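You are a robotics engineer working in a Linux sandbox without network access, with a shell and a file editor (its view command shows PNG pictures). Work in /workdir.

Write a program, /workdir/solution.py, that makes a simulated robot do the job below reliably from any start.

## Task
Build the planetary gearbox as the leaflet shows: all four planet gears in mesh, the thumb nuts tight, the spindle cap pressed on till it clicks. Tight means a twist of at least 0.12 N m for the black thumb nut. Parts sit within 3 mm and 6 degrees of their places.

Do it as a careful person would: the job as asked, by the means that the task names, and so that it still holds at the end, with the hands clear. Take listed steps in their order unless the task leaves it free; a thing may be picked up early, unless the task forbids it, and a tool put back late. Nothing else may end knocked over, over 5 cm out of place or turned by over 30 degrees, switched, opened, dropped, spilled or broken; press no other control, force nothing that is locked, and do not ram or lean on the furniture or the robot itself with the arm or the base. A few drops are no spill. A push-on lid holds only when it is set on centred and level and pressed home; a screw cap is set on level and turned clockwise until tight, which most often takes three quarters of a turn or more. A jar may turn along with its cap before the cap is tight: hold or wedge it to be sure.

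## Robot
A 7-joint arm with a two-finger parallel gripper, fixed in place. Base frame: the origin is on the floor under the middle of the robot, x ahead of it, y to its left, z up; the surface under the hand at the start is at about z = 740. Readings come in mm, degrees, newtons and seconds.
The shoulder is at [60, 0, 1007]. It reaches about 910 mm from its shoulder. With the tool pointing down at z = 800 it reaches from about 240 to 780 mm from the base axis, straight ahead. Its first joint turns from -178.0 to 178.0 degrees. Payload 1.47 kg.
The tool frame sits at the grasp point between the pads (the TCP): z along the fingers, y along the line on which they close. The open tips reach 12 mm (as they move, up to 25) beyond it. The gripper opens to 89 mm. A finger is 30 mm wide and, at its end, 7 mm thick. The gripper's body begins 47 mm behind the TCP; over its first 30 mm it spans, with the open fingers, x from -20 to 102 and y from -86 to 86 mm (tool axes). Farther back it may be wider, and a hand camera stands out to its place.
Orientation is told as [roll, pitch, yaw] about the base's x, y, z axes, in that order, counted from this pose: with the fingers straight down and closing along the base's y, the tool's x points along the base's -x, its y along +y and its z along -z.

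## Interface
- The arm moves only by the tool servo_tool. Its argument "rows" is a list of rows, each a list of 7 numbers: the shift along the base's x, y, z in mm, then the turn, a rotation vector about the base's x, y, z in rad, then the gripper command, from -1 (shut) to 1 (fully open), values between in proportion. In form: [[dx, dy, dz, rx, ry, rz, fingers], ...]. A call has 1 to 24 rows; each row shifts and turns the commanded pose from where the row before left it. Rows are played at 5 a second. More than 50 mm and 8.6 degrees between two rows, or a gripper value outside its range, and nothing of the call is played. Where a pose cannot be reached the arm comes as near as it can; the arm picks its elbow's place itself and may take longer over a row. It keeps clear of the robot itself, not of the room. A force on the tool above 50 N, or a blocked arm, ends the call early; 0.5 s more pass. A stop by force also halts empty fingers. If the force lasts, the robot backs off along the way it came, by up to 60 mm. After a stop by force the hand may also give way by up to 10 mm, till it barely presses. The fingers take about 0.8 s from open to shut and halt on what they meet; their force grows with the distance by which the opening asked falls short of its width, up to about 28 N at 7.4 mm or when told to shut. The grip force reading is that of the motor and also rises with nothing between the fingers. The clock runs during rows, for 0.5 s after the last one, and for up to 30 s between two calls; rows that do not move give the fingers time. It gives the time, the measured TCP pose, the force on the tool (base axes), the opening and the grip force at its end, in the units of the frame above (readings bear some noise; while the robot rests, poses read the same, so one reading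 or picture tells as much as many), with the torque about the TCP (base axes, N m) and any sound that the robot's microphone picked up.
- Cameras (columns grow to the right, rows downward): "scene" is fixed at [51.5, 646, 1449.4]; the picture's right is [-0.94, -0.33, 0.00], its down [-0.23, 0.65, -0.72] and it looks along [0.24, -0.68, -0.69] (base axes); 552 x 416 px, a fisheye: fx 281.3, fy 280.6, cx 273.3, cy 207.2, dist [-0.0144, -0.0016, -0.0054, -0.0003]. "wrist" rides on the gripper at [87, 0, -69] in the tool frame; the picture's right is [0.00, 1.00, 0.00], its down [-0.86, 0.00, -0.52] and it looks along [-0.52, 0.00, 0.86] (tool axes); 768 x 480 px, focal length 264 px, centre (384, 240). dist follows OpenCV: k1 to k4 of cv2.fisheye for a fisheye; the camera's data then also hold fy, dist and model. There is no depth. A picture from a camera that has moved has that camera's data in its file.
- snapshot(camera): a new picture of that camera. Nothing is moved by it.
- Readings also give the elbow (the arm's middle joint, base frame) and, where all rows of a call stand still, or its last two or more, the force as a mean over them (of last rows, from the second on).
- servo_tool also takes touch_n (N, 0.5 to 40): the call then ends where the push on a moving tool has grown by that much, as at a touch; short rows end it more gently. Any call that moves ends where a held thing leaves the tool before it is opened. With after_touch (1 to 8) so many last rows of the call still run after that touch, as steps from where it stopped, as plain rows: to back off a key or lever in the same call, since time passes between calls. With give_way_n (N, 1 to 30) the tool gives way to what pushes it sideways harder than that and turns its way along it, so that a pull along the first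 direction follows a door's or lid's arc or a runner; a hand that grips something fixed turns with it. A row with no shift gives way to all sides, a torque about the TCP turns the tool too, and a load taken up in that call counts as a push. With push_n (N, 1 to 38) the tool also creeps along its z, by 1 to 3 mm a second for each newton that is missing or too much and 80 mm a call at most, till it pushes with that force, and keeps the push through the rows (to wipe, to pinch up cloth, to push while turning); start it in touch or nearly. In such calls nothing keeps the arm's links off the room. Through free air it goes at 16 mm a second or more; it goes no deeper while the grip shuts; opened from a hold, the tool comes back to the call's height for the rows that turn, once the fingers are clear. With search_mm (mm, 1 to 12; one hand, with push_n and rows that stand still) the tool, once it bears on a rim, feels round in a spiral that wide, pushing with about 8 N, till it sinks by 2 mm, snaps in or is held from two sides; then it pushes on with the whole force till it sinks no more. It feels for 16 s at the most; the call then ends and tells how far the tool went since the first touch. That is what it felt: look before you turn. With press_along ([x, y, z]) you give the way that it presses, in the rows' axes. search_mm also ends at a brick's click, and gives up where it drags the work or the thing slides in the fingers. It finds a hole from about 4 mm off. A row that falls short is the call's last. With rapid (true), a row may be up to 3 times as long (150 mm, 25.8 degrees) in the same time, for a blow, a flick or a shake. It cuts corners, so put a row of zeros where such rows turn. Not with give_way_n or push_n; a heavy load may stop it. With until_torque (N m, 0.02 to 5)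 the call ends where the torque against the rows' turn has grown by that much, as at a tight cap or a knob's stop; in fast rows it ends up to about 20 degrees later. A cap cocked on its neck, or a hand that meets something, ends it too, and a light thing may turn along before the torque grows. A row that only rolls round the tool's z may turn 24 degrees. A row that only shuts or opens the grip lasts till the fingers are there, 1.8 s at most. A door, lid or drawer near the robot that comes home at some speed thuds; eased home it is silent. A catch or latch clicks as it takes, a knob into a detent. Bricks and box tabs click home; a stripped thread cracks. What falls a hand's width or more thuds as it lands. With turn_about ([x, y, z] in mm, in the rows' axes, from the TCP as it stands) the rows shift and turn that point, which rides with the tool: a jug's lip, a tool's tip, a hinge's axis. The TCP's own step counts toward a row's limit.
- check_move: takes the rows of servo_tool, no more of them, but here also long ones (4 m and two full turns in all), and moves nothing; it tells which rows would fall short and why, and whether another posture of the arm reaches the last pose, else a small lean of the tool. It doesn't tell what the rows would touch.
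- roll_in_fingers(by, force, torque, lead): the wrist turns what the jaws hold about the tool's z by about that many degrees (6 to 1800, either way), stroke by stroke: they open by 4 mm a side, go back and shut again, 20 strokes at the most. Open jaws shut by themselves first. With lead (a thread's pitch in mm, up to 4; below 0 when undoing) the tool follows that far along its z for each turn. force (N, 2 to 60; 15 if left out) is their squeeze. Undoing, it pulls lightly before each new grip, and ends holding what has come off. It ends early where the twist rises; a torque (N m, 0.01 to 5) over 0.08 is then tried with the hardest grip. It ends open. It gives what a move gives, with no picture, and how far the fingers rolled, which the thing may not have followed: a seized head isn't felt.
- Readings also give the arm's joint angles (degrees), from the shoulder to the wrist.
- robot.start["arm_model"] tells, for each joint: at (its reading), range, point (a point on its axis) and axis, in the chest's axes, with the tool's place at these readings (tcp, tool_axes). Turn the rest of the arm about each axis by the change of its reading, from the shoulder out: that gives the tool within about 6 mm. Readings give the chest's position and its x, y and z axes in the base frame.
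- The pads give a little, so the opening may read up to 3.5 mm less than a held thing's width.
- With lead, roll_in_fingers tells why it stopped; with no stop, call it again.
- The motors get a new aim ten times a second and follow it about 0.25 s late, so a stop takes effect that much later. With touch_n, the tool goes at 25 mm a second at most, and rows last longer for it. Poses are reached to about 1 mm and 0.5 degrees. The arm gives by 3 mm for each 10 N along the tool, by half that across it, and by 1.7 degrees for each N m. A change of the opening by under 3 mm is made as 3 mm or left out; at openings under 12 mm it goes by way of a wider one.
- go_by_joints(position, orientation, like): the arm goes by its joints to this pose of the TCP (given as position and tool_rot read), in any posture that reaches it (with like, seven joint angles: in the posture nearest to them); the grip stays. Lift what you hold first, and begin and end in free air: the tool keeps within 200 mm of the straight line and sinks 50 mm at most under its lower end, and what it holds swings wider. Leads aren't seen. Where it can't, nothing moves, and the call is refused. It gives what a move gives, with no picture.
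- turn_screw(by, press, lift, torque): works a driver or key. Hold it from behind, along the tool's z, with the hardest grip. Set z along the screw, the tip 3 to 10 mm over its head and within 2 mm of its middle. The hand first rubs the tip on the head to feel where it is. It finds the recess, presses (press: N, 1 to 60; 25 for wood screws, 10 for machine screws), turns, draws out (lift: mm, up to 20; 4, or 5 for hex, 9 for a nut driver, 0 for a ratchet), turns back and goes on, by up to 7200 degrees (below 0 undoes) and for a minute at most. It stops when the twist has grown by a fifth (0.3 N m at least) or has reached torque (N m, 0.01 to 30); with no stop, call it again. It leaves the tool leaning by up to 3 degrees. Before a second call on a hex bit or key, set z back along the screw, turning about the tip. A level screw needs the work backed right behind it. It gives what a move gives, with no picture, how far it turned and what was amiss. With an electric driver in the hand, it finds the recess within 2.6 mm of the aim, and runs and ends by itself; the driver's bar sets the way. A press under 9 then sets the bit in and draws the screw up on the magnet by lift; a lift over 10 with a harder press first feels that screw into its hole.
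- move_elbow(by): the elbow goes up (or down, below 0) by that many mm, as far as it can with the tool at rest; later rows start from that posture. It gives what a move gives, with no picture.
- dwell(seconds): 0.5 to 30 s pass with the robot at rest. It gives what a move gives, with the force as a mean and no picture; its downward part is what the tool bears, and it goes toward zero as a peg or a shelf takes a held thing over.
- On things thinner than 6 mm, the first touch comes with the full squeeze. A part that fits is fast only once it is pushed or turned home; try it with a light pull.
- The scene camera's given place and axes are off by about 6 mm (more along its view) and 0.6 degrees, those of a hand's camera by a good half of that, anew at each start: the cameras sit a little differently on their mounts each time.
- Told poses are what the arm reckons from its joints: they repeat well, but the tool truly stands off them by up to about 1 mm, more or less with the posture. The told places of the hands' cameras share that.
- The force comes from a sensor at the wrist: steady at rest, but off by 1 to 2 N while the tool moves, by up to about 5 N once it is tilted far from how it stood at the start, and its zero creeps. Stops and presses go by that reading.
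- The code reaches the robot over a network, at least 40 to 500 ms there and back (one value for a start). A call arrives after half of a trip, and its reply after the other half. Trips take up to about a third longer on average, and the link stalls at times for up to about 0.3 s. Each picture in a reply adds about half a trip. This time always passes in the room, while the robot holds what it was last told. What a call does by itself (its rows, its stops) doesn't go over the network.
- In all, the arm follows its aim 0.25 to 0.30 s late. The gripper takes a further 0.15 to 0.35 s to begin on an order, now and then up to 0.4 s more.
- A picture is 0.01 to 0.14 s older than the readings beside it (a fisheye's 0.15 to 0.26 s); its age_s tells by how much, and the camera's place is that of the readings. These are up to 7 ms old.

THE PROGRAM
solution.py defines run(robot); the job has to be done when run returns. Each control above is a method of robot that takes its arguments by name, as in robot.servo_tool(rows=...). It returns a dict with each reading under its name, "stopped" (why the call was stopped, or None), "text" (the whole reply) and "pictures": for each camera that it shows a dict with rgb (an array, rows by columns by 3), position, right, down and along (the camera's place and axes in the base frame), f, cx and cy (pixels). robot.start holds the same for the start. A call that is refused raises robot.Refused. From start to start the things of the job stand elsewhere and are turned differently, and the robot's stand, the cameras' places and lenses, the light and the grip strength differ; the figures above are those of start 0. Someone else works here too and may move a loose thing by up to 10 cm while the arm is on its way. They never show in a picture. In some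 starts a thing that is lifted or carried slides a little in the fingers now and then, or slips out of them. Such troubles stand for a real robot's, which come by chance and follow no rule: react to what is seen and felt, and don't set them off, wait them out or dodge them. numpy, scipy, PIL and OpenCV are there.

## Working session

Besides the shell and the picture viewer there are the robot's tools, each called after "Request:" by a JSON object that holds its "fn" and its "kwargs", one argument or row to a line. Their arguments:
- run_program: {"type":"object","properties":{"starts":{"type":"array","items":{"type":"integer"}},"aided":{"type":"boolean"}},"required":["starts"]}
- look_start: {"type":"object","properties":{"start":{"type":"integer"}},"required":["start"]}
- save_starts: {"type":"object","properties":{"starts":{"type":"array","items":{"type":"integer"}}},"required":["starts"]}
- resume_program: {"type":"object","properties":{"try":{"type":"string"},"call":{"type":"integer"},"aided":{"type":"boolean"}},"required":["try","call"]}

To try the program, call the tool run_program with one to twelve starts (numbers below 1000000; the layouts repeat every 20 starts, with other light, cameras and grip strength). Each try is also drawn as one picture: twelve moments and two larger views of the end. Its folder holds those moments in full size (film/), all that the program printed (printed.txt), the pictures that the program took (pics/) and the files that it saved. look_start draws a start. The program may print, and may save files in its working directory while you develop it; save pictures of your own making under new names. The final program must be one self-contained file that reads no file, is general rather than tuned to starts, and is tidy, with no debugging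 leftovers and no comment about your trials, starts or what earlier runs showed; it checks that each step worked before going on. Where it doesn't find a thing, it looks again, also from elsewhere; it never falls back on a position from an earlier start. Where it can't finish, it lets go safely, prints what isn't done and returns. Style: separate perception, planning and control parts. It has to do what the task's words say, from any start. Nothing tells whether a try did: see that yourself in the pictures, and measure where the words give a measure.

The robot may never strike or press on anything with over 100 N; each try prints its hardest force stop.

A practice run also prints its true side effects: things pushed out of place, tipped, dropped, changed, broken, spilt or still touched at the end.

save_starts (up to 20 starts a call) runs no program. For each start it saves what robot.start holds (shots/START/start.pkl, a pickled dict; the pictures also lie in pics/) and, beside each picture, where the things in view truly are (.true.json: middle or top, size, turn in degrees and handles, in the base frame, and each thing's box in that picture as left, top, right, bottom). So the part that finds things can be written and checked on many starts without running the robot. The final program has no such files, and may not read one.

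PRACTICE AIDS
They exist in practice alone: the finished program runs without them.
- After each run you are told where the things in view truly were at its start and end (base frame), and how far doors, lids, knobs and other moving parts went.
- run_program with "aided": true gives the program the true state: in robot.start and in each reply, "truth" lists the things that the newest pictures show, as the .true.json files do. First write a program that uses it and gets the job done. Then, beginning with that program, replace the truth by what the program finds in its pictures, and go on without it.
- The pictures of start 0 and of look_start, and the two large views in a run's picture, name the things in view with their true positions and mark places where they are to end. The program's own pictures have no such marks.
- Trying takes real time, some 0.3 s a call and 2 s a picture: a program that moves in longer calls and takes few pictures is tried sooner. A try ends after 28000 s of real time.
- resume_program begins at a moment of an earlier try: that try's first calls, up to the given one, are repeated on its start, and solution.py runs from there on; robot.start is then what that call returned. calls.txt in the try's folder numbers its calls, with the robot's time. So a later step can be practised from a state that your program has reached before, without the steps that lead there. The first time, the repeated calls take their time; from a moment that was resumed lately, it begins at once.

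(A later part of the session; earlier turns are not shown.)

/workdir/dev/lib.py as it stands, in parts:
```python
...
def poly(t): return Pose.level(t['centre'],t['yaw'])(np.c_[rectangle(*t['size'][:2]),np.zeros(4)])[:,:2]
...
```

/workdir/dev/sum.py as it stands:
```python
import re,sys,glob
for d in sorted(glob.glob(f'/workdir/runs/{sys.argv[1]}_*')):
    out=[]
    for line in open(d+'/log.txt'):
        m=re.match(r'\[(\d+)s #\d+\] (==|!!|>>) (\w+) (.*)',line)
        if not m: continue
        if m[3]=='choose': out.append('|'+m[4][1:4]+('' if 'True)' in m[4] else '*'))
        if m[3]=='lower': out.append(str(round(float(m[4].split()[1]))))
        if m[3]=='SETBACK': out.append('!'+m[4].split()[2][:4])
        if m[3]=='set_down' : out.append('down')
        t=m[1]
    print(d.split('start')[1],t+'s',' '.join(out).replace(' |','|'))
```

```bash
cd /workdir; cat src/30_fit.py src/40_detect.py src/45_locate.py
```

```text
# =============================================================================
# Perception: fitting the models to the edges in pictures
# =============================================================================

def camera_pose(picture):
    axes = np.c_[picture["right"], picture["down"], picture["along"]]
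    return Pose(picture["position"], Rotation.from_matrix(axes).as_matrix())


class Mount:
    """Where the camera sits on the tool: as the robot tells it, and as the pictures show it."""

    def __init__(self):
        self.pairs = []
        self.told, self.bias, self.error = Pose(), np.zeros(3), Pose()

    def learn(self, tool, camera):
        """Splits the told places of the camera into a part that rides with the tool and a fixed one."""
        self.pairs.append((tool, camera))
        matrix = np.vstack([np.c_[t.R, np.eye(3)] for t, _ in self.pairs] + [np.c_[np.zeros((3, 3)), 0.3 * np.eye(3)]])
        shifts = np.concatenate([c.p - t.p for t, c in self.pairs] + [np.zeros(3)])
        place, self.bias = np.split(np.linalg.lstsq(matrix, shifts, rcond=None)[0], 2)
        self.told = Pose(place, Rotation.from_matrix([t.R.T @ c.R for t, c in self.pairs]).mean().as_matrix())


class View:
    """A picture of the wrist camera."""

    def __init__(self, picture, mount, opening):
        self.rgb = np.asarray(picture["rgb"])
        self.focal, self.centre = picture["f"], np.array([picture["cx"], picture["cy"]]) - 0.5
        self.size = np.array(self.rgb.shape[1::-1])
        self.told, self.mount, self.opening = camera_pose(picture), mount, opening

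    @property
    def camera(self):
        return self.told.shifted(-self.mount.bias) @ self.mount.error

    @property
    def tool(self):
        return self.told.shifted(-self.mount.bias) @ self.mount.told.inverse()

    @cached_property
    def smooth(self):
        return cv2.GaussianBlur(self.rgb.astype(np.float32), (0, 0), 0.5)

    @cached_property
    def unmasked(self):
        """1 where the hand does not cover the picture."""
        mask = np.ones(self.rgb.shape[:2], np.float32)
        boxes = np.vstack([finger_boxes(self.opening), PALM[:1]]) + [[-1], [1]]
        for corners in self.pixels(self.tool(box_corners(boxes))):
            cv2.fillConvexPoly(mask, hull(np.clip(corners, -5000, 5000)).astype(np.int32), 0)
        return mask

    def pixels(self, points):
        local = self.camera.inverse()(points)
        return local[..., :2] / np.maximum(local[..., 2:], 1.0) * self.focal + self.centre

    def shows(self, points, margin=0.7):
        """Whether each point lies in the picture and clear of the hand."""
        pixels = self.pixels(points)
        inside = np.all((pixels > 4) & (pixels < self.size - 5), axis=1)
        local = self.tool.inverse()
        eye, boxes = local(self.camera.p), np.vstack([finger_boxes(self.opening), PALM[:1]])
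        with np.errstate(divide="ignore", invalid="ignore"):
            bounds = (boxes + [[-margin], [margin]] - eye) / (local(points) - eye)[:, None, None]
        enter, leave = bounds.min(2).max(2), bounds.max(2).min(2)
        return inside & ~np.any((enter < leave) & (enter < 1) & (leave > 0), axis=1)

    def edge_peaks(self, pixels, normals, reach):
        """Places and strengths of the colour steps along a short line through each pixel."""
        steps = np.arange(-reach - 1, reach + 1.01, 0.5)
        line = pixels[:, None] + steps[:, None] * normals[:, None]
        sideways = normals[:, None, ::-1] * [-0.7, 0.7]
        profile = sum(cv2.remap(self.smooth, (line + k * sideways).astype(np.float32), None, cv2.INTER_CUBIC,
                                borderMode=cv2.BORDER_REPLICATE) for k in (-1, 0, 1)) / 3
        slope = np.linalg.norm(profile[:, 2:] - profile[:, :-2], axis=2)
        before, here, after = slope[:, :-2], slope[:, 1:-1], slope[:, 2:]
        peak = (here > before) & (here >= after)
        offsets = steps[2:-2] + 0.25 * (before - after) / np.minimum(before - 2 * here + after, -1e-6)
        return np.where(peak, offsets, 0), np.where(peak, here ** 2 / (here ** 2 + 8.0 ** 2), 0)


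# The rounds of a fit: how far to seek edges and the narrowing tolerances, in pixels.
LOOSE_FIT = ((20, (12, 10, 8)), (14, (8, 6, 5)))
WIDE_FIT = ((10, (6, 5, 4, 3)), (8, (4, 3, 2)), (5, (3, 2, 1.5)), (4, (2, 1.5, 1)), (3, (1, 0.7, 0.6)))
NEAR_FIT = WIDE_FIT[2:]

# Spreads of what is known beforehand: three shifts and three turns.
ROUGH = (10, 10, 1.5, 0.4, 0.4, 15)
STANDING = (4, 4, 0.3, 0.2, 0.2, 15)
LYING = (2, 2, 0.7, 0.9, 0.9, 0.9)
ANYHOW = (4, 4, 4, 15, 15, 15)
SETTLED = (2, 2, 0.3, 0.2, 0.2, 3)
TURNING = (0.5, 0.5, 0.7, 0.2, 0.2, 6)
SEATED = (0.7, 0.7, 2, 1.5, 1.5, 6)
IN_HAND = (1, 0.3, 1.5, 0.7, 4, 3)  # along the tool's axes
FIRM = (0.3, 0.3, 0.3, 0.3, 0.5, 1)
MOUNT_SPREAD = (3, 3, 3, 0.4, 0.4, 0.4)


def information(spread, axes=np.eye(3)):
    weights = 1 / np.r_[spread[:3], np.radians(spread[3:])] ** 2
    frame = np.kron(np.eye(2), axes)
    return frame @ np.diag(weights) @ frame.T


def edge_evidence(view, thing, others, reach):
    """For each visible edge point: the steps nearby, and how it moves with the thing, its size and the mount."""
    camera = view.camera
    points, tangents = thing.shape.edges(thing.pose.inverse()(camera.p))
    points, tangents = thing.pose(points), tangents @ thing.pose.R.T
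    keep = view.shows(points)
    for blocker in [thing, *others]:
        if keep.any():
            keep[keep] = ~blocker.hides(points[keep], camera.p)
    pixels = view.pixels(points)
    course = view.pixels(points + 0.1 * tangents) - pixels
    local = camera.inverse()(points)
    keep &= np.linalg.norm(course, axis=1) * local[:, 2] > 0.025 * view.focal
    if not keep.any():
        return None
    points, local, normals = points[keep], local[keep], unit(course[keep])[:, ::-1] * [-1, 1]
    gain = view.focal / local[:, 2:] * np.c_[normals, -np.sum(normals * local[:, :2], 1) / local[:, 2]]
    pull = gain @ camera.R.T
    swell = np.sum(pull * (points - thing.middle), 1) / thing.shape.radius
    jacobian = np.c_[pull, np.cross(points - thing.pose.p, pull), swell, -gain, -np.cross(local, gain)]
    density = np.minimum(1, thing.shape.spacing * view.focal / local[:, 2] / 1.5)
    return (*view.edge_peaks(pixels[keep], normals, reach), jacobian, density)


def fit(views, thing, spread, others=(), rounds=WIDE_FIT, prior=None, axes=np.eye(3), calibrate=False):
    """The thing, moved so that its edges meet those in the views; others may hide some of them.

    `spread` tells how far it may stray from `prior` along `axes`.  With `calibrate` the mount is fitted too.
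    """
    prior, mount = prior or thing.pose, views[0].mount
    known = np.zeros((13, 13))
    known[:6, :6], known[6, 6] = information(spread, axes), 1 / 0.12 ** 2
    known[7:, 7:] = information(MOUNT_SPREAD) * (1 if calibrate else 1e9)
    for reach, tolerances in rounds:
        found = [e for e in (edge_evidence(view, thing, others, reach) for view in views) if e is not None]
        if not found:
            return Thing(thing.kind, thing.pose)
        offsets, strengths, jacobian, density = (np.concatenate(column) for column in zip(*found))
        wanted = np.r_[thing.pose.step_to(prior), 0, mount.error.step_to(Pose()) * calibrate]
        step = np.zeros(13)
        for tolerance in tolerances:
            likely = strengths * np.exp(-0.5 * ((offsets - (jacobian @ step)[:, None]) / tolerance) ** 2)
            total = np.maximum(likely.sum(1), 1e-9)
            trust = (likely * strengths).sum(1) / (total + 0.15)
            weighted = jacobian.T * (trust * density / (2 * tolerance ** 2))
            step = np.linalg.solve(known + weighted @ jacobian,
                                   known @ wanted + weighted @ ((likely * offsets).sum(1) / total))
        thing = Thing(thing.kind, thing.pose.nudged(step[:6]), trust @ density / (density.sum() + 5))
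        if calibrate:
            mount.error = mount.error @ Pose().nudged(step[7:])
    return thing


# =============================================================================
# Perception: finding things by colour and outline
# =============================================================================

PAINT = {"base": "slate", "bearing": "red", "carrier": "pale", "ring": "blue", "sun": "yellow", "planet": "orange",
         "bracket": "pale", "nut": "black", "crank": "red", "cap": "green"}


def over(value, limit, width):
    """A soft step from 0 to 1."""
    return np.clip((value - limit) / width + 0.5, 0, 1)


def log_colour(rgb):
    """Red and blue against green, and brightness."""
    logs = np.log(np.asarray(rgb, np.float32) + 4)
    return np.stack([logs[..., 0] - logs[..., 1], logs[..., 2] - logs[..., 1], logs[..., 1]], -1)


def table_tint(views):
    """Red and blue of the table, which is the least warm of the large areas in views from high up."""
    samples = np.vstack([log_colour(view.smooth[::4, ::4])[view.unmasked[::4, ::4] > 0] for view in views])
    samples = samples[samples[:, 2] > np.percentile(samples[:, 2], 55), :2]
    warmth = samples[:, 0] - samples[:, 1]
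    tint = np.median(samples[warmth < np.percentile(warmth, 30)], 0)
    for window in (0.06, 0.05, 0.04, 0.04):
        tint = np.median(samples[np.abs(samples - tint).max(1) < window], 0)
    return tint


def colours_at(view, pixels, tint):
    """The colours at some pixels against the table's, whose brightness changes with each picture's exposure."""
    samples = log_colour(view.smooth[::6, ::6])[view.unmasked[::6, ::6] > 0]
    grey = samples[np.abs(samples[:, :2] - tint).max(1) < 0.045, 2]
    light = np.percentile(grey, 75) if len(grey) > 0.08 * len(samples) else np.median(samples[:, 2]) - 0.2
    rgb = cv2.remap(view.smooth, pixels, None, cv2.INTER_LINEAR)
    colours = log_colour(rgb) - np.r_[tint, light].astype(np.float32)
    clipped = (rgb.max(-1) > 247) & (rgb[..., 1] > 170)  # overexposed wood and white get their colours back
    woody = clipped & (colours[..., 1] < np.interp(rgb[..., 1], (242, 253), (-0.17, -0.09))) & (rgb[..., 2] < 238)
    colours[clipped & ~woody, :2] = 0.09, -0.08
    colours[woody & (colours[..., 1] > -0.55) & (colours[..., 0] < 0.4), :2] = 0.22, -0.31
    return colours


def paint_share(colour, paint):
    """How surely each colour, measured against the table's, is that paint."""
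    red, blue, light = np.moveaxis(colour, -1, 0)
    warmth = red - blue
    return {
        "table": lambda: over(-np.abs(warmth), -0.06, 0.05) * over(-np.abs(red), -0.1, 0.05) * over(light, -0.5, 0.2),
        "wood": lambda: (over(warmth, 0.36, 0.1) * over(-warmth, -0.85, 0.1) * over(light, -0.35, 0.2)
                         * over(-np.abs(red - 0.415 * warmth), -0.045, 0.03)),
        "pale": lambda: over(warmth, 0.05, 0.04) * over(-warmth, -0.34, 0.1) * over(light, -0.65, 0.2),
        "slate": lambda: over(-np.abs(warmth), -0.2, 0.1) * over(-light, 0.3, 0.15),
        "black": lambda: over(-light, 0.55, 0.4) * over(-red, -0.45, 0.15) * over(red, -0.1, 0.1) * over(blue, -0.7, 0.2)
                         * over(-blue, -0.15, 0.1),
        "blue": lambda: over(blue, 0.17, 0.12),
        "green": lambda: over(-red, 0.08, 0.12) * over(-blue, 0.22, 0.15),
        "yellow": lambda: over(-blue, 0.7, 0.25) * over(red, 0.05, 0.1) * over(-red, -0.48, 0.1),
        "orange": lambda: over(red, 0.5, 0.15) * over(-blue - 0.4 * red, 0, 0.12),
        "red": lambda: over(red, 0.22, 0.15) * over(blue + 0.4 * red, 0, 0.1),
    }[paint]()


def lookalikes(kind, things):
    """The things that bear the same paint as a part, the black knob of the crank included."""
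    return [thing for thing in things if PAINT[thing.kind] == PAINT[kind] or (kind, thing.kind) == ("nut", "crank")]


def painted_points(kind):
    """The points of a part's surface that bear its paint."""
    points = SHAPES[kind].skin
    if kind == "bearing":
        return np.c_[circle(7.6), np.full(48, 7.0)]
    return points[points[:, 2] < {"base": 10, "crank": 8.5}.get(kind, np.inf)]


def blot(pixels, shape, gap):
    """A mask that covers the pixels and the gaps between them."""
    mask = np.zeros(shape, np.uint8)
    cells = np.round(pixels).astype(int)
    columns, rows = cells[np.all((cells >= 0) & (cells < shape[::-1]), axis=1)].T
    mask[rows, columns] = 1
    return cv2.morphologyEx(mask, cv2.MORPH_CLOSE, np.ones((gap, gap), np.uint8)).astype(np.float32)


def disc(diameter):
    return cv2.getStructuringElement(cv2.MORPH_ELLIPSE, (int(diameter) | 1,) * 2)


class Chart:
    """Pictures laid flat on a stretch of the table."""

    def __init__(self, views, low, high, cell, tint):
        self.views, self.cell, self.corner, self.tint = views, cell, np.array(low[:2], float), tint
        self.grid = np.stack(np.meshgrid(np.arange(low[0], high[0], cell), np.arange(low[1], high[1], cell)), -1)
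        self.layers = {}

    def layer(self, height):
        """Each view's colours on a level plane, and how well it sees them."""
        if height not in self.layers:
            points = np.dstack([self.grid, np.full(self.grid.shape[:2], height)])
            colours, weights = [], []
            for view in self.views:
                pixels = view.pixels(points).astype(np.float32)
                colours.append(colours_at(view, pixels, self.tint))
                rays = view.camera.p - points
                sharpness = rays[..., 2] / np.linalg.norm(rays, axis=2) ** 3
                exposed = np.where(view.smooth[..., 2] > 235, 0.2, 1).astype(np.float32)
                weights.append(cv2.remap(view.unmasked * exposed, pixels, None, cv2.INTER_NEAREST) * sharpness)
            self.layers[height] = np.array(colours), np.array(weights, np.float32)
        return self.layers[height]

    def share(self, paint, height):
        colours, weights = self.layer(height)
        return (paint_share(colours, paint) * weights).sum(0) / (weights.sum(0) + 1e-9)

    def patches(self, mask):
        """The outlines of a mask's patches, the largest first."""
        outlines = cv2.findContours(mask.astype(np.uint8), cv2.RETR_EXTERNAL, cv2.CHAIN_APPROX_SIMPLE)[0]
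        outlines = sorted(outlines, key=cv2.contourArea, reverse=True)
        return [(self.corner + outline[:, 0] * self.cell).astype(np.float32) for outline in outlines]

    def beside(self, outlines):
        """How far each cell lies from the nearest of some convex outlines."""
        mask = np.ones(self.grid.shape[:2], np.uint8)
        for outline in outlines:
            cv2.fillConvexPoly(mask, np.round((outline - self.corner) / self.cell).astype(np.int32), 0)
        return cv2.distanceTransform(mask, cv2.DIST_L2, 3).astype(float) * self.cell

    def boards(self):
        wood = (cv2.blur(self.share("wood", BOARD_Z), (3, 3)) > 0.5).astype(np.uint8)
        found = []
        for patch in self.patches(cv2.morphologyEx(wood, cv2.MORPH_OPEN, disc(10 / self.cell))):
            middle, size, angle = cv2.minAreaRect(patch)
            if 170 < min(size) and max(size) < 300 and cv2.contourArea(patch) > 0.6 * np.prod(size):
                found.append(cv2.boxPoints((middle, np.add(size, self.cell), angle)).astype(float))
        return found

    def leaflet(self, boards):
        """The footprint of the leaflet, found by its front edge, or None."""
        colours, weights = self.layer(TABLE_Z)
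        bare = (paint_share(colours, "table") * (weights > 0)).max(0)
        signs = (self.share("pale", TABLE_Z) * (1 - bare) - bare).astype(np.float32)
        middle, half = np.mean(boards, (0, 1)), int(250 / self.cell)
        behind = (self.grid - middle) @ unit(middle) > 50
        offsets = (np.indices((2 * half + 1,) * 2).T - half) * self.cell
        best, found = 0.35, None
        for facing in heading(middle) + np.arange(-60, 61, 2):
            depth, across = offsets @ towards(facing)[:2], np.abs(offsets @ towards(facing + 90)[:2])
            inside = (np.abs(depth - 25) < 25) & (across < LEAFLET_WIDTH / 2)
            around = (np.abs(depth - 10) < 40) & (across < LEAFLET_WIDTH / 2 + 30) & ~inside
            score = cv2.filter2D(signs, -1, (inside / inside.sum() - around / around.sum()) / 2) * behind
            if score.max() > best:
                best, front = score.max(), self.grid.reshape(-1, 2)[score.argmax()]
                found = front + (rectangle(LEAFLET_DEPTH, LEAFLET_WIDTH) + [LEAFLET_DEPTH / 2, 0]) @ turn(UP, -facing)[:2, :2]
        return found

    def covered(self, things, height):
        """Where things cover a layer in any of the views."""
        mask = np.zeros(self.grid.shape[:2], np.float32)
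        for thing in things:
            for view in self.views:
                rays = thing.skin - view.camera.p
                points = view.camera.p + rays * (height - view.camera.p[2]) / np.minimum(rays[:, 2:], -1)
                mask = np.maximum(mask, blot((points[:, :2] - self.corner) / self.cell, mask.shape, 5))
        return cv2.dilate(mask, disc(3))

    def sightings(self, kind, known, allowed):
        """Places where a patch has a part's paint and outline and is none of the known things, the likeliest first."""
        points = painted_points(kind)
        height = BOARD_Z + {"base": 0, "bearing": 14, "ring": 22, "sun": 14}.get(kind, 7)
        paint = self.share(PAINT[kind], height) * (1 - self.covered(lookalikes(kind, known), height))
        bare = np.minimum(self.share("table", height) + self.share("wood", height), 1)
        half = int((SHAPES[kind].radius + 20) / self.cell)
        score = 0
        for yaw in range(0, {"base": 90, "bracket": 120, "crank": 360}.get(kind, 1), 10):
            inside = blot(Pose.level((0, 0, 0), yaw)(points)[:, :2] / self.cell + half, (2 * half + 1,) * 2, 3)
            around = cv2.dilate(inside, disc(32 / self.cell)) - cv2.dilate(inside, disc(10 / self.cell))
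            fill, spill, free = (cv2.filter2D(image, -1, mask / mask.sum())
                                 for image, mask in ((paint, inside), (paint, around), (bare, around)))
            score = np.maximum(score, (fill - spill) * np.clip(1.5 * free, 0.5, 1))
        score = score * allowed
        peaks = (score > 0.17) & (score == ndimage.maximum_filter(score, int(2 * SHAPES[kind].radius / self.cell)))
        return self.grid[peaks][np.argsort(-score[peaks])]


class Cutout:
    """The signs for and against a paint around a spot, redrawn as a view would show them head-on."""

    def __init__(self, view, spot, reach, cell, paint, tint, others):
        self.eye, self.half = view.camera.p, int(reach / cell)
        self.axes = swing(view.camera.axis, spot - self.eye) @ view.camera.R
        self.focal = np.linalg.norm(spot - self.eye) / cell
        steps = np.arange(-self.half, self.half + 1) * cell
        pixels = view.pixels(spot + np.stack(np.meshgrid(steps, steps), -1) @ self.axes[:, :2].T).astype(np.float32)
        seen = cv2.remap(view.unmasked, pixels, None, cv2.INTER_NEAREST)
        for thing in others:
            seen *= 1 - blot(self.pixels(thing.skin), seen.shape, int(4.5 / cell) | 1)
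        self.signs = ((2 * paint_share(colours_at(view, pixels, tint), paint) - 1) * seen).astype(np.float32)

    def pixels(self, points):
        local = (points - self.eye) @ self.axes
        return local[..., :2] / np.maximum(local[..., 2:], 1) * self.focal + self.half


def attitudes(kind):
    """Ways in which a part may lie, close enough together for one of them to match its outline."""
    tumbles = SHAPES[kind].radius < 20
    yaws = range(0, {"ring": 120, "bracket": 120, "crank": 360}.get(kind, 1), 8)
    for tilt in (0, 15, 30, 45, 60, 75, 90, 105, 125, 150, 180) if tumbles else (0, 13):
        count = int((20 if tumbles else 25) * np.sin(np.radians(tilt))) + 1
        for side in np.arange(count) * 360 / count:
            yield from (turn(towards(side), tilt) @ turn(UP, yaw) for yaw in yaws)


def outline_matches(views, kind, spot, others, tint, highest_foot):
    """(share of the outline that is filled, pose) for the ways a part may lie near a spot, the best first."""
    shape = SHAPES[kind]
    centre = painted_points(kind).mean(0)
    points = painted_points(kind) - centre
    extent = np.linalg.norm(points, axis=1).max()
    cell = max(0.9, extent / 22)
    middle = np.r_[spot[:2], (TABLE_Z + highest_foot) / 2 + centre[2]]
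    heights = np.arange(TABLE_Z, highest_foot + extent + 2, 2.0)
    steps = np.arange(-24, 24.1, 1.5)
    places = np.stack(np.meshgrid(heights, middle[0] + steps, middle[1] + steps, indexing="ij"), -1)[..., [1, 2, 0]]
    cutouts = [Cutout(view, middle, extent + 45, cell, PAINT[kind], tint, lookalikes(kind, others))
               for view in views]
    lookups = [np.clip(np.round(cut.pixels(places)).astype(int), 0, 2 * cut.half) for cut in cutouts]
    half, matches = int(1.2 * extent / cell) + 2, []
    for rotation in attitudes(kind):
        feet = heights + ((shape.corners - centre) @ rotation[2]).min()
        levels = np.flatnonzero((feet > TABLE_Z - 2) & (feet < highest_foot + 2))
        score, area = 0, 0
        for cut, lookup in zip(cutouts, lookups):
            stencil = blot(cut.pixels(middle + points @ rotation.T) - cut.half + half, (2 * half + 1,) * 2, 3)
            score += cv2.filter2D(cut.signs, -1, stencil)[lookup[levels, ..., 1], lookup[levels, ..., 0]]
            area += stencil.sum()
        best = np.unravel_index(score.argmax(), score.shape)
        matches.append((score[best], score[best] / area, Pose(places[levels][best] - rotation @ centre, rotation)))
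    return [match[1:] for match in sorted(matches, key=lambda match: -match[0])]


def best_of(things):
    return max(things, key=lambda thing: thing.support)


def best_turned(views, thing, spread, others, rounds=NEAR_FIT):
    """The best fit among the turns of a part about its axis that its outline does not tell apart."""
    yaws = {"base": range(0, 360, 90), "carrier": range(0, 90, 11), "sun": range(0, 60, 10), "planet": (0, 10, 20)}
    starts = [thing.at(thing.pose @ Pose.level((0, 0, 0), yaw)) for yaw in yaws.get(thing.kind, (0,))]
    return best_of(fit(views, start, spread, others, rounds) for start in starts)


def flattened(thing, height):
    """A part set level at a height, with its middle kept over the same spot."""
    return thing.at(Pose.level([*thing.middle[:2], height], thing.pose.yaw))


def stood_level(thing):
    """A part set level, on the table, a board or the bearing's pedestal if it is about that high."""
    foot = thing.middle[2] - thing.shape.height / 2
    floors = [TABLE_Z, BOARD_Z] + [BOARD_Z + 7] * (thing.kind == "bearing")
    floor = min(floors, key=lambda height: abs(height - foot))
    return flattened(thing, floor if abs(floor - foot) < 4 else foot)


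def locate_base(views, spot, others):
    """The base near a spot; its edges tell it from its shadow better than its colour does."""
    starts = [Thing("base", Pose.level([*spot[:2], TABLE_Z], yaw)) for yaw in range(0, 90, 10)]
    found = best_of(fit(views, start, ROUGH, others, LOOSE_FIT + WIDE_FIT[:3]) for start in starts)
    starts = [found] + [found.at(found.pose.shifted(7 * towards(side))) for side in range(0, 360, 60)]
    found = best_of(fit(views, start, ROUGH, others) for start in starts)
    return best_turned(views, found, STANDING, others, WIDE_FIT[1:])


def locate(views, kind, spot, others, tint, highest_foot):
    """The part of this kind that lies near a spot, in whatever way; None if the views do not bear one out."""
    if kind == "base":
        return locate_base(views, spot, others)
    matches = [match for match in outline_matches(views, kind, spot, others, tint, highest_foot) if match[0] > -0.4]
    if not matches:
        return None
    tried, best = [], Thing(kind, Pose())
    for _, pose in matches:
        if len(tried) >= (3 if best.support > 0.62 else 24):
            break
        if all(angle_between(pose.axis, axis) > 12 for axis in tried):
            tried.append(pose.axis)
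            found = fit(views, Thing(kind, pose), ANYHOW, others, WIDE_FIT[1:4])
            if found.support > best.support - 0.1:
                best = best_of([best, best_turned(views, found, ANYHOW, others)])
    level = [Thing(kind, pose) for _, pose in matches if pose.tilt < 1][:1] + [best] * int(best.pose.tilt < 20)
    for start in level:
        found = best_turned(views, fit(views, stood_level(start), STANDING, others, WIDE_FIT[1:4]), STANDING, others)
        if found.support > best.support - 0.05 * (best.pose.tilt > 1):
            best = found
    return best
```

View /workdir/start0/pics/000_scene.png

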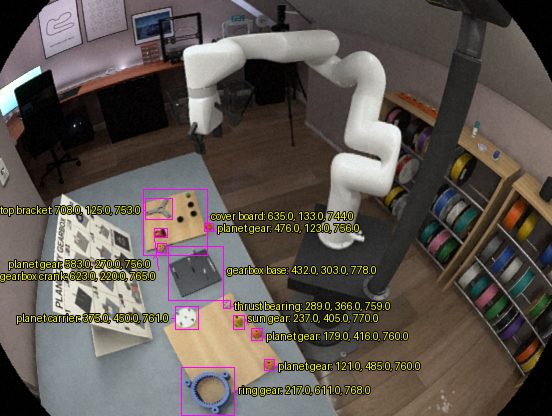

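```bash
cd /workdir; cat dev/lib.py dev/watch.py dev/trace.py dev/seg.sh; cat tmp/t20.py tmp/t24.py tmp/ed.py; ls runs | tail -15
```

```text
import sys,glob,time,json; sys.path.insert(0,'/workdir')
from tools import *
for _f in sorted(glob.glob('/workdir/src/*.py')): exec(compile(open(_f).read(),_f,'exec'))
np.set_printoptions(precision=2,suppress=True,linewidth=170)
KIND={'gearbox base':'base','thrust bearing':'bearing','planet carrier':'carrier','ring gear':'ring','sun gear':'sun','planet gear':'planet','top bracket':'bracket','black thumb nut':'nut','gearbox crank':'crank','spindle cap':'cap'}
def true_thing(t):
    k=KIND[t['name']]; s=SHAPES[k]; R=turn(UP,t['yaw']); c=(s.low+s.high)/2
    return Thing(k,Pose(np.array(t['centre'])-R@c,R))
def views_of(L):
    m=Mount()
    for l in L:
        if 'pic' in l: m.learn(Pose(*l['pose']),camera_pose(l['pic']))
    return [View(l['pic'],m,l.get('width',89)) for l in L if 'pic' in l]
def overlay(view,things,n=380,others=(),zoom=1.25,focus=None):
    U=[]
    for t in things:
        P=t.pose(list(t.shape.edges(t.pose.inverse()(view.camera.p)))[0]); k=view.shows(P)
        for o in [*things,*others]: k&=~o.hides(P,view.camera.p)
        U.append(view.pixels(P[k]))
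    uv=np.vstack([view.pixels(t.pose(t.shape.corners)) for t in (focus or things)]); lo=uv.min(0); hi=uv.max(0); c=(lo+hi)/2; h=(hi-lo).max()/2*zoom; sc=n/2/h
    A=np.array([[sc,0,n/2-sc*c[0]],[0,sc,n/2-sc*c[1]]])
    im=gam(cv2.warpAffine(view.rgb[:,:,::-1],A,(n,n),flags=cv2.INTER_CUBIC))
    for u in np.vstack(U)@A[:,:2].T+A[:,2]: cv2.circle(im,tuple((u*16).astype(int)),10,(255,255,0),-1,cv2.LINE_AA,4)
    return im
def label(im,s): cv2.putText(im,s,(3,14),0,0.45,(0,0,0),3); cv2.putText(im,s,(3,14),0,0.45,(255,255,255),1); return im
S9=[0,1,2,6,7,8,10,13,15,16,17,19]
def data(s,run='009'):
    """log, calibrated views, truth dicts"""
    L=load(f'{run}_start{s}'); V=views_of(L); th={}
    for l in L:
        for t in l['truth']: th[(t['name'],tuple(t['centre']))]=t
    T=list(th.values()); b=true_thing([t for t in T if t['name']=='gearbox base'][0])
    W=V[3:6]+sorted(V[6:],key=lambda v:np.linalg.norm(v.tool.p-b.middle))[:3]
    r=fit(V[3:6],b,STANDING,calibrate=True); r=fit(W,r,STANDING,calibrate=True,prior=b.pose); r=fit(W,r,STANDING,calibrate=True,rounds=NEAR_FIT,prior=b.pose)
    if 'V' in sys.argv[0]: print(s,round(r.support,2),b.pose.step_to(r.pose)[:3],V[0].mount.error.p,np.degrees(turn_vector(V[0].mount.error.R)),[int(np.linalg.norm((v.tool.p-b.middle)[:2])) for v in W])
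    return L,V,T
def poly(t): return Pose.level(t['centre'],t['yaw'])(np.c_[rectangle(*t['size'][:2]),np.zeros(4)])[:,:2]
import re
def run_data(run):
    """log entries, calibrated views, tint, log text"""
    L=load(run); V=views_of(L); txt=open(f'/workdir/runs/{run}/log.txt').read()
    e=[np.array(eval(x)) for x in re.findall(r'array\((\[[^\]]*\])\)',[l for l in txt.splitlines() if '== find_base' in l][0])]
    V[0].mount.error=Pose(e[0],Rotation.from_rotvec(np.radians(e[1])).as_matrix())
    return L,V,table_tint(V[:4]),txt
def upto(L,V,n,k=2): return [v for l,v in zip(L,V) if l['n']<=n][-k:]
def crop(v,c,half=60,n=380):
    cut=swing(v.camera.axis,c-v.camera.p)@v.camera.R; u=np.linspace(-half,half,n)
    px=v.pixels(np.array(c)+np.stack(np.meshgrid(u,u),-1)@cut[:,:2].T).astype(np.float32)
    return gam(cv2.remap(np.ascontiguousarray(v.rgb[:,:,::-1]),px,None,cv2.INTER_CUBIC))
# ---- dev: log the key methods ----
KIND={'gearbox base':'base','thrust bearing':'bearing','planet carrier':'carrier','ring gear':'ring','sun gear':'sun','planet gear':'planet','top bracket':'bracket','black thumb nut':'nut','gearbox crank':'crank','spindle cap':'cap'}
def _fmt(x):
    if isinstance(x, Pose): return _ps(x)
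    if isinstance(x, Grip): return f"<grip w{x.width:.0f} c{x.cost:.1f} lean{angle_between(x.pose.axis,-UP):.0f} p{np.round(x.pose.p,1)}>"
    if isinstance(x, View): return 'view'
    if isinstance(x, (tuple, list)): return '(' + ', '.join(_fmt(y) for y in x) + ')'
    if isinstance(x, (float, np.floating)): return f"{x:.2f}"
    return str(x)
def _watch(cls, name, args=True, before=False, after=None):
    f = getattr(cls, name)
    def g(s, *a, **k):
        if before: note('>>', name, _fmt(a) if args else '')
        t0 = _tm.process_time(); r = f(s, *a, **k)
        try:
          if not before or r is not None or after: note('==', name, _fmt(a) if args and not before else '', '' if r is None and after else '-> ' + _fmt(r), after(s) if after else '', f'cpu{_tm.process_time()-t0:.1f}')
        except Exception as e: note('== log failed', name, repr(e))
        return r
    setattr(cls, name, g)
def _truth(s, kinds=None):
    T = s.arm.robot.truth or []
    return 'TRUTH ' + '; '.join(f"{KIND[t['name']]} {t['centre']} y{t['yaw']:.0f} t{t.get('tilt',0)}" for t in T if t['name'] in KIND and (kinds is None or KIND[t['name']] in kinds) and (not s.bench.built or np.linalg.norm(np.array(t['centre'][:2]) - s.bench.base.pose.p[:2]) < 80))
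def _held(s):
    h = s.arm.held; return f"p{np.round(h.pose.p,1)} axis{np.round(np.degrees(h.pose.axis[:2]),1)} yaw{heading(h.pose.R[:,0]):.1f} s{h.support:.2f}"
_watch(Scout, 'inspect'); _watch(Scout, 'find', before=True)
_watch(Scout, 'draw_overview', after=lambda s: (np.round([b.mean(0) for b in s.bench.boards]).tolist(), None if s.bench.leaflet is None else len(s.bench.leaflet)))
_watch(Scout, 'find_base', after=lambda s: (s.bench.base, s.arm.mount.error.p, np.degrees(turn_vector(s.arm.mount.error.R))))
_watch(Scout, 'check_held', False, after=_held)
_watch(Scout, 'check_built', False, after=lambda s: [(t.kind, np.round(t.pose.p[:2], 1).tolist(), round(float(wrap(t.pose.yaw - (s.bench.base.pose.yaw if t.kind != 'base' else 0), PERIOD[t.kind])), 1), round(float(t.support), 2)) for t in s.bench.built if t.kind in ('base', 'carrier', 'sun')])
_refit = Scout.refit
def _r(s, view, thing, spread, *a):
    r = _refit(s, view, thing, spread, *a)
    if spread in (STANDING, LYING, SEATED): st = thing.pose.step_to(r.pose); note('== seen', thing.kind, np.round(st[:3], 1), np.round(np.degrees(st[3:]), 1), f's{r.support:.2f}')
    return r
Scout.refit = _r
_watch(Builder, 'choose'); _watch(Builder, 'lower', False); _watch(Builder, 'set_down', before=True); _watch(Builder, 'tighten', False); _watch(Builder, 'run_down', False)
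_watch(Builder, 'put_on', False, after=lambda s: _truth(s, ('base', s.bench.built[-1].kind)) if s.arm.robot.truth else '')
_watch(Planner, 'resting', False) if 0 else None
_init = Setback.__init__
def _sb(s, *a): _init(s, *a); note('!! SETBACK', *a)
Setback.__init__ = _sb
def print(*a, _p=print, **k):
    if k: return _p(*a, **k)
    note('PRINT', *a)
    if not str(a[0]).startswith('Trying'): _p(*a)
# ---- dev instrumentation ----
import pickle as _pk, time as _tm, traceback as _tb
np.set_printoptions(precision=2, suppress=True, linewidth=200)
_LOG = open('log.txt', 'w'); _PICS = []; _STATE = {'n': 0, 't': 0.0}
def note(*a):
    print(f"[{_STATE['t']:.0f}s #{_STATE['n']}]", *[round(float(x), 2) if isinstance(x, (float, np.floating)) else x for x in a], file=_LOG, flush=True)
def _ps(p): return f"p{np.round(p.p,2)} yaw{p.yaw:.1f} tilt{p.tilt:.1f}"
Thing.__repr__ = lambda s: f"<{s.kind} {_ps(s.pose)} s{s.support:.2f}>"
class _Traced:
    def __init__(s, robot):
        s._r = robot; s.start = robot.start; s.Refused = robot.Refused; s.truth = robot.start.get('truth')
    def __getattr__(s, name):
        def call(**kw):
            r = getattr(s._r, name)(**kw); _STATE['n'] += 1
            if 'time' in r: _STATE['t'] = r['time']
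            if r.get('truth'): s.truth = r['truth']
            opts = {k: (np.round(v, 2).tolist() if isinstance(v, (list, float)) else v) for k, v in kw.items() if k != 'rows'}
            if 'rows' in kw: opts['n'] = len(kw['rows']); opts['d'] = np.round(np.sum(kw['rows'], 0)[:3], 1).tolist()
            if name == 'snapshot':
                pic = dict(r['pictures'][kw['camera']]); pic['rgb'] = cv2.imencode('.png', pic['rgb'])[1]
                _PICS.append(dict(pic=pic, pose=_STATE.get('pose'), width=_STATE.get('w'), truth=r.get('truth'), n=_STATE['n']))
                note('  snap', len(_PICS) - 1)
            elif 'position' in r:
                _STATE['pose'] = (np.array(r['position']), Rotation.from_euler('xyz', r['tool_rot'], degrees=True).as_matrix() @ np.diag([-1., 1, -1])); _STATE['w'] = r['grip_width']
                extra = [l for l in r['text'].splitlines() if l.split(':')[0].strip() not in r and 'joints allow' not in l and not l.startswith('truth')]
                note('  ', name, opts, '->', r['position'], r['tool_rot'], 'F', r.get('mean force') or r['ft_force'], 'T', r['torque'], 'w', r['grip_width'], r['grip_force'], 'q', np.round(r['joint angles']).astype(int).tolist(),
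                     {k: v for k, v in r.items() if k not in ('stopped', 'text', 'time', 'position', 'tool_rot', 'ft_force', 'mean force', 'torque', 'grip_width', 'grip_force', 'joint angles', 'elbow', 'pictures', 'truth', 'chest position', 'chest axes') and 'joints allow' not in k} or '', str(r['stopped'] or '')[:110], ' | '.join(extra)[:400])
            else: note('  ', name, r['text'][:300])
            return r
        return call
_run = run
def run(robot):
    try: _run(_Traced(robot))
    except Exception:
        note(_tb.format_exc()); print('CRASH', _tb.format_exc()[-200:])
    finally: _pk.dump(_PICS, open('log.pkl', 'wb'))
#!/bin/bash
# seg.sh run pattern n : n compact log lines from the first match on
grep -v "  snap " /workdir/runs/$1/log.txt | awk -v p="$2" -v k="${K:-1}" '$0~p{c++} c>=k' | head -${3:-20} | sed -e "s/ q \[[^]]*\]//" -e "s/servo_tool //" -e "s/'//g" -e 's/  */ /g' -e 's/ cpu[0-9.]*//' -e "s/{*stopped in row \([0-9]*\): .\{0,1\}the force on the tool changed.*/TOUCH r\1/" -e "s/{*stopped in row \([0-9]*\): the torque.*/TORQUE r\1/" -e 's/, /,/g' | cut -c1-${W:-190}
import re,glob,sys,numpy as np
for d in sorted(sum((glob.glob(f'runs/{r}_*') for r in sys.argv[1:]),[])):
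    L=open(d+'/log.txt').read().splitlines()
    for i,l in enumerate(L):
        if 'SETBACK' in l and 'slipped' in l:
            kind=l.split()[5]; p=L[i-1]; m=re.search(r"'d': (\[[^\]]*\]).*-> (\[[^\]]*\]) (\[[^\]]*\])",p); D,P,R=[np.array(eval(x)) for x in m.groups()]
            f=[x for x in L[i:] if re.search(r'== find  |PRINT Stopped',x)][0]
            m=re.search(r'p\[([^\]]*)\] yaw\S+ tilt(\S+) s(\S+)>',f)
            if m: q=np.array(m[1].split(),float); r=f'moved {np.linalg.norm(q[:2]-P[:2]):.0f} z{q[2]:.0f} tilt {m[2]} s{m[3]}'
            else: r='LOST'
            print(d[5:],kind,'toolz',P[2],'lean',round(float(np.hypot(*R[:2]))),'travel' if abs(D[0])+abs(D[1])>5 else 'lift',P[:2],r)
exec(open('/workdir/dev/lib.py').read())
from multiprocessing import Pool
def gain(v,g,cast):
    pic=dict(rgb=np.clip(v.rgb.astype(np.float32)*g*np.array(cast),0,255).astype(np.uint8),f=v.focal,cx=v.centre[0]+.5,cy=v.centre[1]+.5,position=v.told.p,right=v.told.R[:,0],down=v.told.R[:,1],along=v.told.R[:,2])
    return View(pic,v.mount,v.opening)
def one(run):
    L,V,tint,txt=run_data(run); th={}
    for l in L[:4]:
        for t in l['truth']: th[(t['name'],tuple(t['centre']))]=t
    T=list(th.values()); out=[]
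    for g in GAINS:
        b=Bench(); sc=Scout(None,None,b); sc.overviews=[gain(v,g,(1,1,1)) for v in V[:4]]; sc.draw_overview()
        lf=[poly(t) for t in T if 'leaf' in t['name']][0]
        r=f"b{len(b.boards)}"+('' if b.leaflet is not None and np.linalg.norm(b.leaflet.mean(0)-lf.mean(0))<25 else ' L?' if b.leaflet is None else f' L{np.linalg.norm(b.leaflet.mean(0)-lf.mean(0)):.0f}')
        if b.boards:
            for k in ('base','bracket','crank','cap','nut','carrier','ring','sun','planet','bearing'):
                tt=np.array([true_thing(t).pose.p[:2] for t in T if KIND.get(t['name'])==k])
                al=(outside(b.area,sc.overview.grid)<200)
                if b.leaflet is not None: al&=sc.overview.beside([b.leaflet])>10
                if k!='base': al&=sc.overview.beside([poly([t for t in T if KIND.get(t['name'])=='base'][0])])>2
                known=[true_thing(t) for t in T if KIND.get(t['name']) in {'carrier':['bracket'],'bearing':['crank'],'nut':['crank']}.get(k,[])]
                sp=sc.overview.sightings(k,known,al)[:len(tt)+1]
                miss=sum(len(sp)==0 or np.linalg.norm(sp-p,axis=1).min()>25 for p in tt)
                if miss: r+=f' {k[:3]}{miss}'
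        out.append(r)
    return f"{run[-2:]} "+' | '.join(out)
GAINS=[float(x) for x in sys.argv[1].split(',')]
runs=[d[5:] for r in sys.argv[2:] for d in sorted(glob.glob(f'runs/{r}_*'))]
with Pool(4) as p:
    for r in p.map(one,runs): print(r)
def sub(path, old, new):
    s=open(path).read(); assert s.count(old)==1,(path,old,s.count(old)); open(path,'w').write(s.replace(old,new))
def between(path, a, b, new):
    s=open(path).read(); i=s.index(a); j=s.index(b,i) if b else len(s); open(path,'w').write(s[:i]+new+s[j:])
D,P,A,S,J=['/workdir/src/'+n+'.py' for n in ('40_detect','50_plan','60_arm','70_scout','80_job')]
016_start60
016_start63
016_start64
017_start80
017_start81
017_start82
017_start83
017_start84
017_start86
017_start89
017_start91
017_start92
017_start94
017_start95
017_start97
```

```bash
cd /workdir; python - <<'E'
import re
s=open('tmp/t24.py').read()
s=s.replace("lf=[poly(t) for t in T if 'leaf' in t['name']][0]","lf=([poly(t) for l in L for t in (l['truth'] or []) if 'leaf' in t['name']]+[np.zeros((4,2))])[0]").replace("Pool(4)","Pool(2)")
s=s.replace("for t in l['truth']: th[","for t in l['truth'] or []: th[")
open('tmp/t24.py','w').write(s)
E
time python tmp/t24.py 0.65,1,1.2 015 017 2>&1 | tail -30
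```

```text
41 b2 L25 | b2 L25 | b2 L25
42 b2 | b2 | b2
45 b2 | b2 | b2
47 b2 | b2 | b2
48 b2 | b2 | b2
50 b2 | b2 | b2
53 b2 | b2 | b2
55 b2 | b2 | b2
56 b2 | b2 | b2
57 b2 | b2 | b2
58 b2 | b2 | b2
59 b2 car1 | b2 | b2
80 b2 | b2 | b2
81 b2 | b2 | b2
82 b2 L770 | b2 L767 | b2 L767
83 b2 | b2 | b2
84 b0 L? | b2 | b0 L?
86 b2 | b2 | b2
89 b2 | b2 | b2
91 b2 | b2 | b2
92 b2 | b2 | b2
94 b2 | b2 | b2
95 b1 L33 car1 | b2 | b2
97 b2 | b2 | b2
real	2m27.281s
user	4m28.813s
sys	0m5.507s
```

```bash
cd /workdir; python tmp/t20.py 015 016 017; python dev/sum.py 017
```

```text
015_start41 sun toolz 879.1 lean 0 travel [464.5 378.1] moved 175 z766 tilt 102.8 s0.66
015_start42 nut toolz 862.9 lean 1 travel [419.2 200.8] moved 128 z740 tilt 66.0 s0.53
015_start56 planet toolz 841.3 lean 1 travel [199.3 519.5] moved 40 z749 tilt 0.1 s0.74
015_start57 sun toolz 877.5 lean 1 travel [395.8 254.7] moved 97 z753 tilt 86.9 s0.71
015_start58 nut toolz 854.9 lean 0 lift [587.9 178.8] moved 1 z749 tilt 0.1 s0.75
017_start86 bearing toolz 860.0 lean 0 travel [456.1 320.1] moved 53 z740 tilt 0.1 s0.72
017_start86 sun toolz 840.8 lean 0 lift [290.1 403.9] moved 1 z750 tilt 0.2 s0.64
017_start86 cap toolz 856.5 lean 0 travel [586.2 186.3] moved 44 z752 tilt 0.5 s0.61
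017_start89 planet toolz 842.7 lean 1 travel [384.6 -98.4] LOST
017_start91 planet toolz 846.6 lean 30 lift [534.8 192.9] LOST
017_start92 planet toolz 874.4 lean 9 travel [496.8  87.3] moved 32 z740 tilt 0.1 s0.72
017_start94 bracket toolz 835.0 lean 0 travel [221.2 419.4] moved 52 z749 tilt 0.1 s0.79
017_start94 nut toolz 827.7 lean 0 travel [582.8  52.8] moved 20 z749 tilt 0.0 s0.78
80 915s |bea 1|car 0|rin 0|sun -1|pla 0|pla 0|pla 0|pla 0|bra 7 7 7 -1|nut 5|nut 5|nut 5|cra 8 5 -1|cap 1
81 1013s |bea 1|car 1|rin 0|sun 1|pla 0|pla -1|pla 0|pla* down|pla -1|bra -1|nut 6|nut 6|nut 6|cra 0|cap 2
82 841s |bea 1|car 0|rin -1|sun 0|pla -1|pla -1|pla 0|pla 12 0|bra 6 6 7 -1|nut 5|nut 5|nut 5|cra 7 -1|cap 1
83 858s |bea 0|car -1|rin -1|sun -1|pla -1|pla -1|pla 0|pla 0|bra -1|nut 5|nut 4|nut* down|nut 5|cra 7 -2|cap 2
84 234s 
86 1273s |bea !slip|bea 0|car 1|rin 1|sun !slip|sun 1|pla 13 12 13 -3|pla 1|pla 0|pla 0|bra 0|nut 5|nut 6|nut 6|cra -1|cap !slip|cap 12 11 11 !did down|cap 11 11 11 !did down|cap 12 12 12 !did down|cap 12 12 12 !did down|cap 12 12 12 !did down|cap 11 11 10 !did down|cap 12 12 12 !did down
89 407s |bea 0|car 0|rin 0|sun 0|pla -1|pla 0|pla -1|pla !slip
91 331s |bea 0|car 0|rin 0|sun -1|pla 0|pla 0|pla !slip
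92 1161s |bea 12 0|car 0|rin 50 0|sun 0|pla 0|pla 0|pla 0|pla !slip|pla -1|bra 6 -1|nut 6|nut 5|nut 6|cra 6 4 4 4 4 4 5 5 4 4 4 4 4 4 4 4 -3|cap 2
94 1014s |bea 1|car 1|rin 0|sun 0|pla 0|pla 0|pla 1|pla 0|bra down|bra !slip|bra 0|nut !slip|nut 5|nut 5|nut 6|cra 8 7 8 7 7 8 7 7 8 7 7 7 7 7 7 7 8 8 8 8 8 8 8 8 8 8 8 8 8 8 8 8 8 8 8 8 8 8 8 8 8 8 8 8 8 7 8 8|cap 2
95 981s |bea 0|car 0|rin 0|sun* down|sun 0|pla -1|pla 0|pla 15 -1|pla 0|bra 7 6 -1|nut 6|nut 6|nut* down|nut !did|nut 5|cra 8 0|cap 1
97 933s |bea 1|car 57 0|rin 0|sun 0|pla 0|pla -1|pla 0|pla 0|bra -1|nut 5|nut 6|nut 6|cra 7 -1|cap 1
```

```bash
cd /workdir; grep -n "SETBACK\|== inspect (cap\|== find\|== choose (cap" runs/017_start86/log.txt | tail -32 | cut -c1-200; cat tools.py | head -40
```

```text
234:[257s #147] !! SETBACK the sun slipped out of the fingers
245:[265s #154] == find  -> <sun p[289.66 404.82 749.97] yaw13.2 tilt0.2 s0.64>  cpu2.2
651:[896s #463] == choose (cap) -> (<cap p[705.22  18.05 750.22] yaw-7.8 tilt0.2 s0.65>, <grip w18 c0.0 lean0 p[ 0.   0.  29.2]>, True)  cpu0.7
662:[911s #471] !! SETBACK the cap slipped out of the fingers
672:[919s #478] == inspect (cap, [630.5  181.16]) -> <cap p[630.29 181.54 751.9 ] yaw-2.5 tilt0.5 s0.61>  cpu1.5
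673:[919s #478] == find  -> <cap p[630.29 181.54 751.9 ] yaw-2.5 tilt0.5 s0.61>  cpu1.6
674:[919s #478] == choose (cap) -> (<cap p[630.29 181.54 751.9 ] yaw-2.5 tilt0.5 s0.61>, <grip w18 c0.0 lean0 p[ 0.   0.  29.2]>, True)  cpu0.7
708:[955s #500] !! SETBACK the cap did not go onto the spindle
723:[973s #511] == inspect (cap, [358.36 415.15]) -> <cap p[359.67 416.2  752.5 ] yaw-2.9 tilt0.1 s0.61>  cpu1.4
724:[973s #511] == find  -> <cap p[359.67 416.2  752.5 ] yaw-2.9 tilt0.1 s0.61>  cpu1.5
725:[973s #511] == choose (cap) -> (<cap p[359.67 416.2  752.5 ] yaw-2.9 tilt0.1 s0.61>, <grip w18 c0.0 lean0 p[ 0.   0.  29.2]>, True)  cpu0.5
759:[1008s #533] !! SETBACK the cap did not go onto the spindle
774:[1026s #544] == inspect (cap, [359.86 415.15]) -> <cap p[360.83 416.65 752.52] yaw-5.0 tilt0.1 s0.62>  cpu1.4
775:[1026s #544] == find  -> <cap p[360.83 416.65 752.52] yaw-5.0 tilt0.1 s0.62>  cpu1.5
776:[1026s #544] == choose (cap) -> (<cap p[360.83 416.65 752.52] yaw-5.0 tilt0.1 s0.62>, <grip w18 c0.0 lean0 p[ 0.   0.  29.2]>, True)  cpu0.5
810:[1060s #566] !! SETBACK the cap did not go onto the spindle
825:[1078s #577] == inspect (cap, [358.36 413.65]) -> <cap p[359.95 415.9  752.35] yaw-7.0 tilt0.3 s0.62>  cpu1.3
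826:[1078s #577] == find  -> <cap p[359.95 415.9  752.35] yaw-7.0 tilt0.3 s0.62>  cpu1.4
827:[1078s #577] == choose (cap) -> (<cap p[359.95 415.9  752.35] yaw-7.0 tilt0.3 s0.62>, <grip w18 c0.0 lean0 p[ 0.   0.  29.2]>, True)  cpu0.5
861:[1114s #599] !! SETBACK the cap did not go onto the spindle
876:[1131s #610] == inspect (cap, [358.36 415.15]) -> <cap p[359.67 416.   752.49] yaw-4.3 tilt0.1 s0.62>  cpu1.5
877:[1131s #610] == find  -> <cap p[359.67 416.   752.49] yaw-4.3 tilt0.1 s0.62>  cpu1.6
878:[1131s #610] == choose (cap) -> (<cap p[359.67 416.   752.49] yaw-4.3 tilt0.1 s0.62>, <grip w18 c0.0 lean0 p[ 0.   0.  29.2]>, True)  cpu0.5
912:[1166s #632] !! SETBACK the cap did not go onto the spindle
927:[1183s #643] == inspect (cap, [358.36 415.15]) -> <cap p[358.58 415.9  751.51] yaw-5.1 tilt0.0 s0.61>  cpu1.6
928:[1183s #643] == find  -> <cap p[358.58 415.9  751.51] yaw-5.1 tilt0.0 s0.61>  cpu1.7
929:[1183s #643] == choose (cap) -> (<cap p[358.58 415.9  751.51] yaw-5.1 tilt0.0 s0.61>, <grip w18 c0.0 lean0 p[ 0.   0.  29.2]>, True)  cpu0.6
963:[1219s #665] !! SETBACK the cap did not go onto the spindle
978:[1238s #676] == inspect (cap, [359.86 415.15]) -> <cap p[360.8  416.31 752.3 ] yaw-3.0 tilt0.1 s0.61>  cpu1.4
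979:[1238s #676] == find  -> <cap p[360.8  416.31 752.3 ] yaw-3.0 tilt0.1 s0.61>  cpu1.5
980:[1238s #676] == choose (cap) -> (<cap p[360.8  416.31 752.3 ] yaw-3.0 tilt0.1 s0.61>, <grip w18 c0.0 lean0 p[ 0.   0.  29.2]>, True)  cpu0.5
1014:[1272s #698] !! SETBACK the cap did not go onto the spindle
import numpy as np, cv2, pickle
def proj(pic,P):
    d=np.asarray(P,float)-pic['position']
    z=d@pic['along']
    return np.stack([pic['cx']+pic['f']*(d@pic['right'])/z, pic['cy']+pic['f']*(d@pic['down'])/z],-1)
def virt(pic,c,half,n=380):
    """virtual camera looking at c, up = world z"""
    c=np.asarray(c,float); a=c-pic['position']; D=np.linalg.norm(a); a/=D
    r=np.cross(a,[0,0,1]); 
    if np.linalg.norm(r)<0.25: r=-pic['right']+a*(a@pic['right'])
    r/=np.linalg.norm(r); d=np.cross(a,r)
    u=np.linspace(-half,half,n); U,V=np.meshgrid(u,u)
    P=c+U[...,None]*r+V[...,None]*d
    q=proj(pic,P).astype(np.float32)-0.5
    return cv2.remap(np.ascontiguousarray(pic['rgb'][:,:,::-1]),q[...,0],q[...,1],cv2.INTER_CUBIC)
def gam(im,g=0.7):
    return (255*(im/255.)**g).astype(np.uint8)
def grid(ims,n):
    ims=list(ims)
    while len(ims)%n: ims.append(ims[0]*0)
    return np.vstack([np.hstack(ims[i:i+n]) for i in range(0,len(ims),n)])
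def load(run):
    L=pickle.load(open(f'/workdir/runs/{run}/log.pkl','rb'))
    for l in L:
        if 'pic' in l and l['pic']['rgb'].ndim<3: l['pic']['rgb']=cv2.imdecode(l['pic']['rgb'],1)
    return L
```

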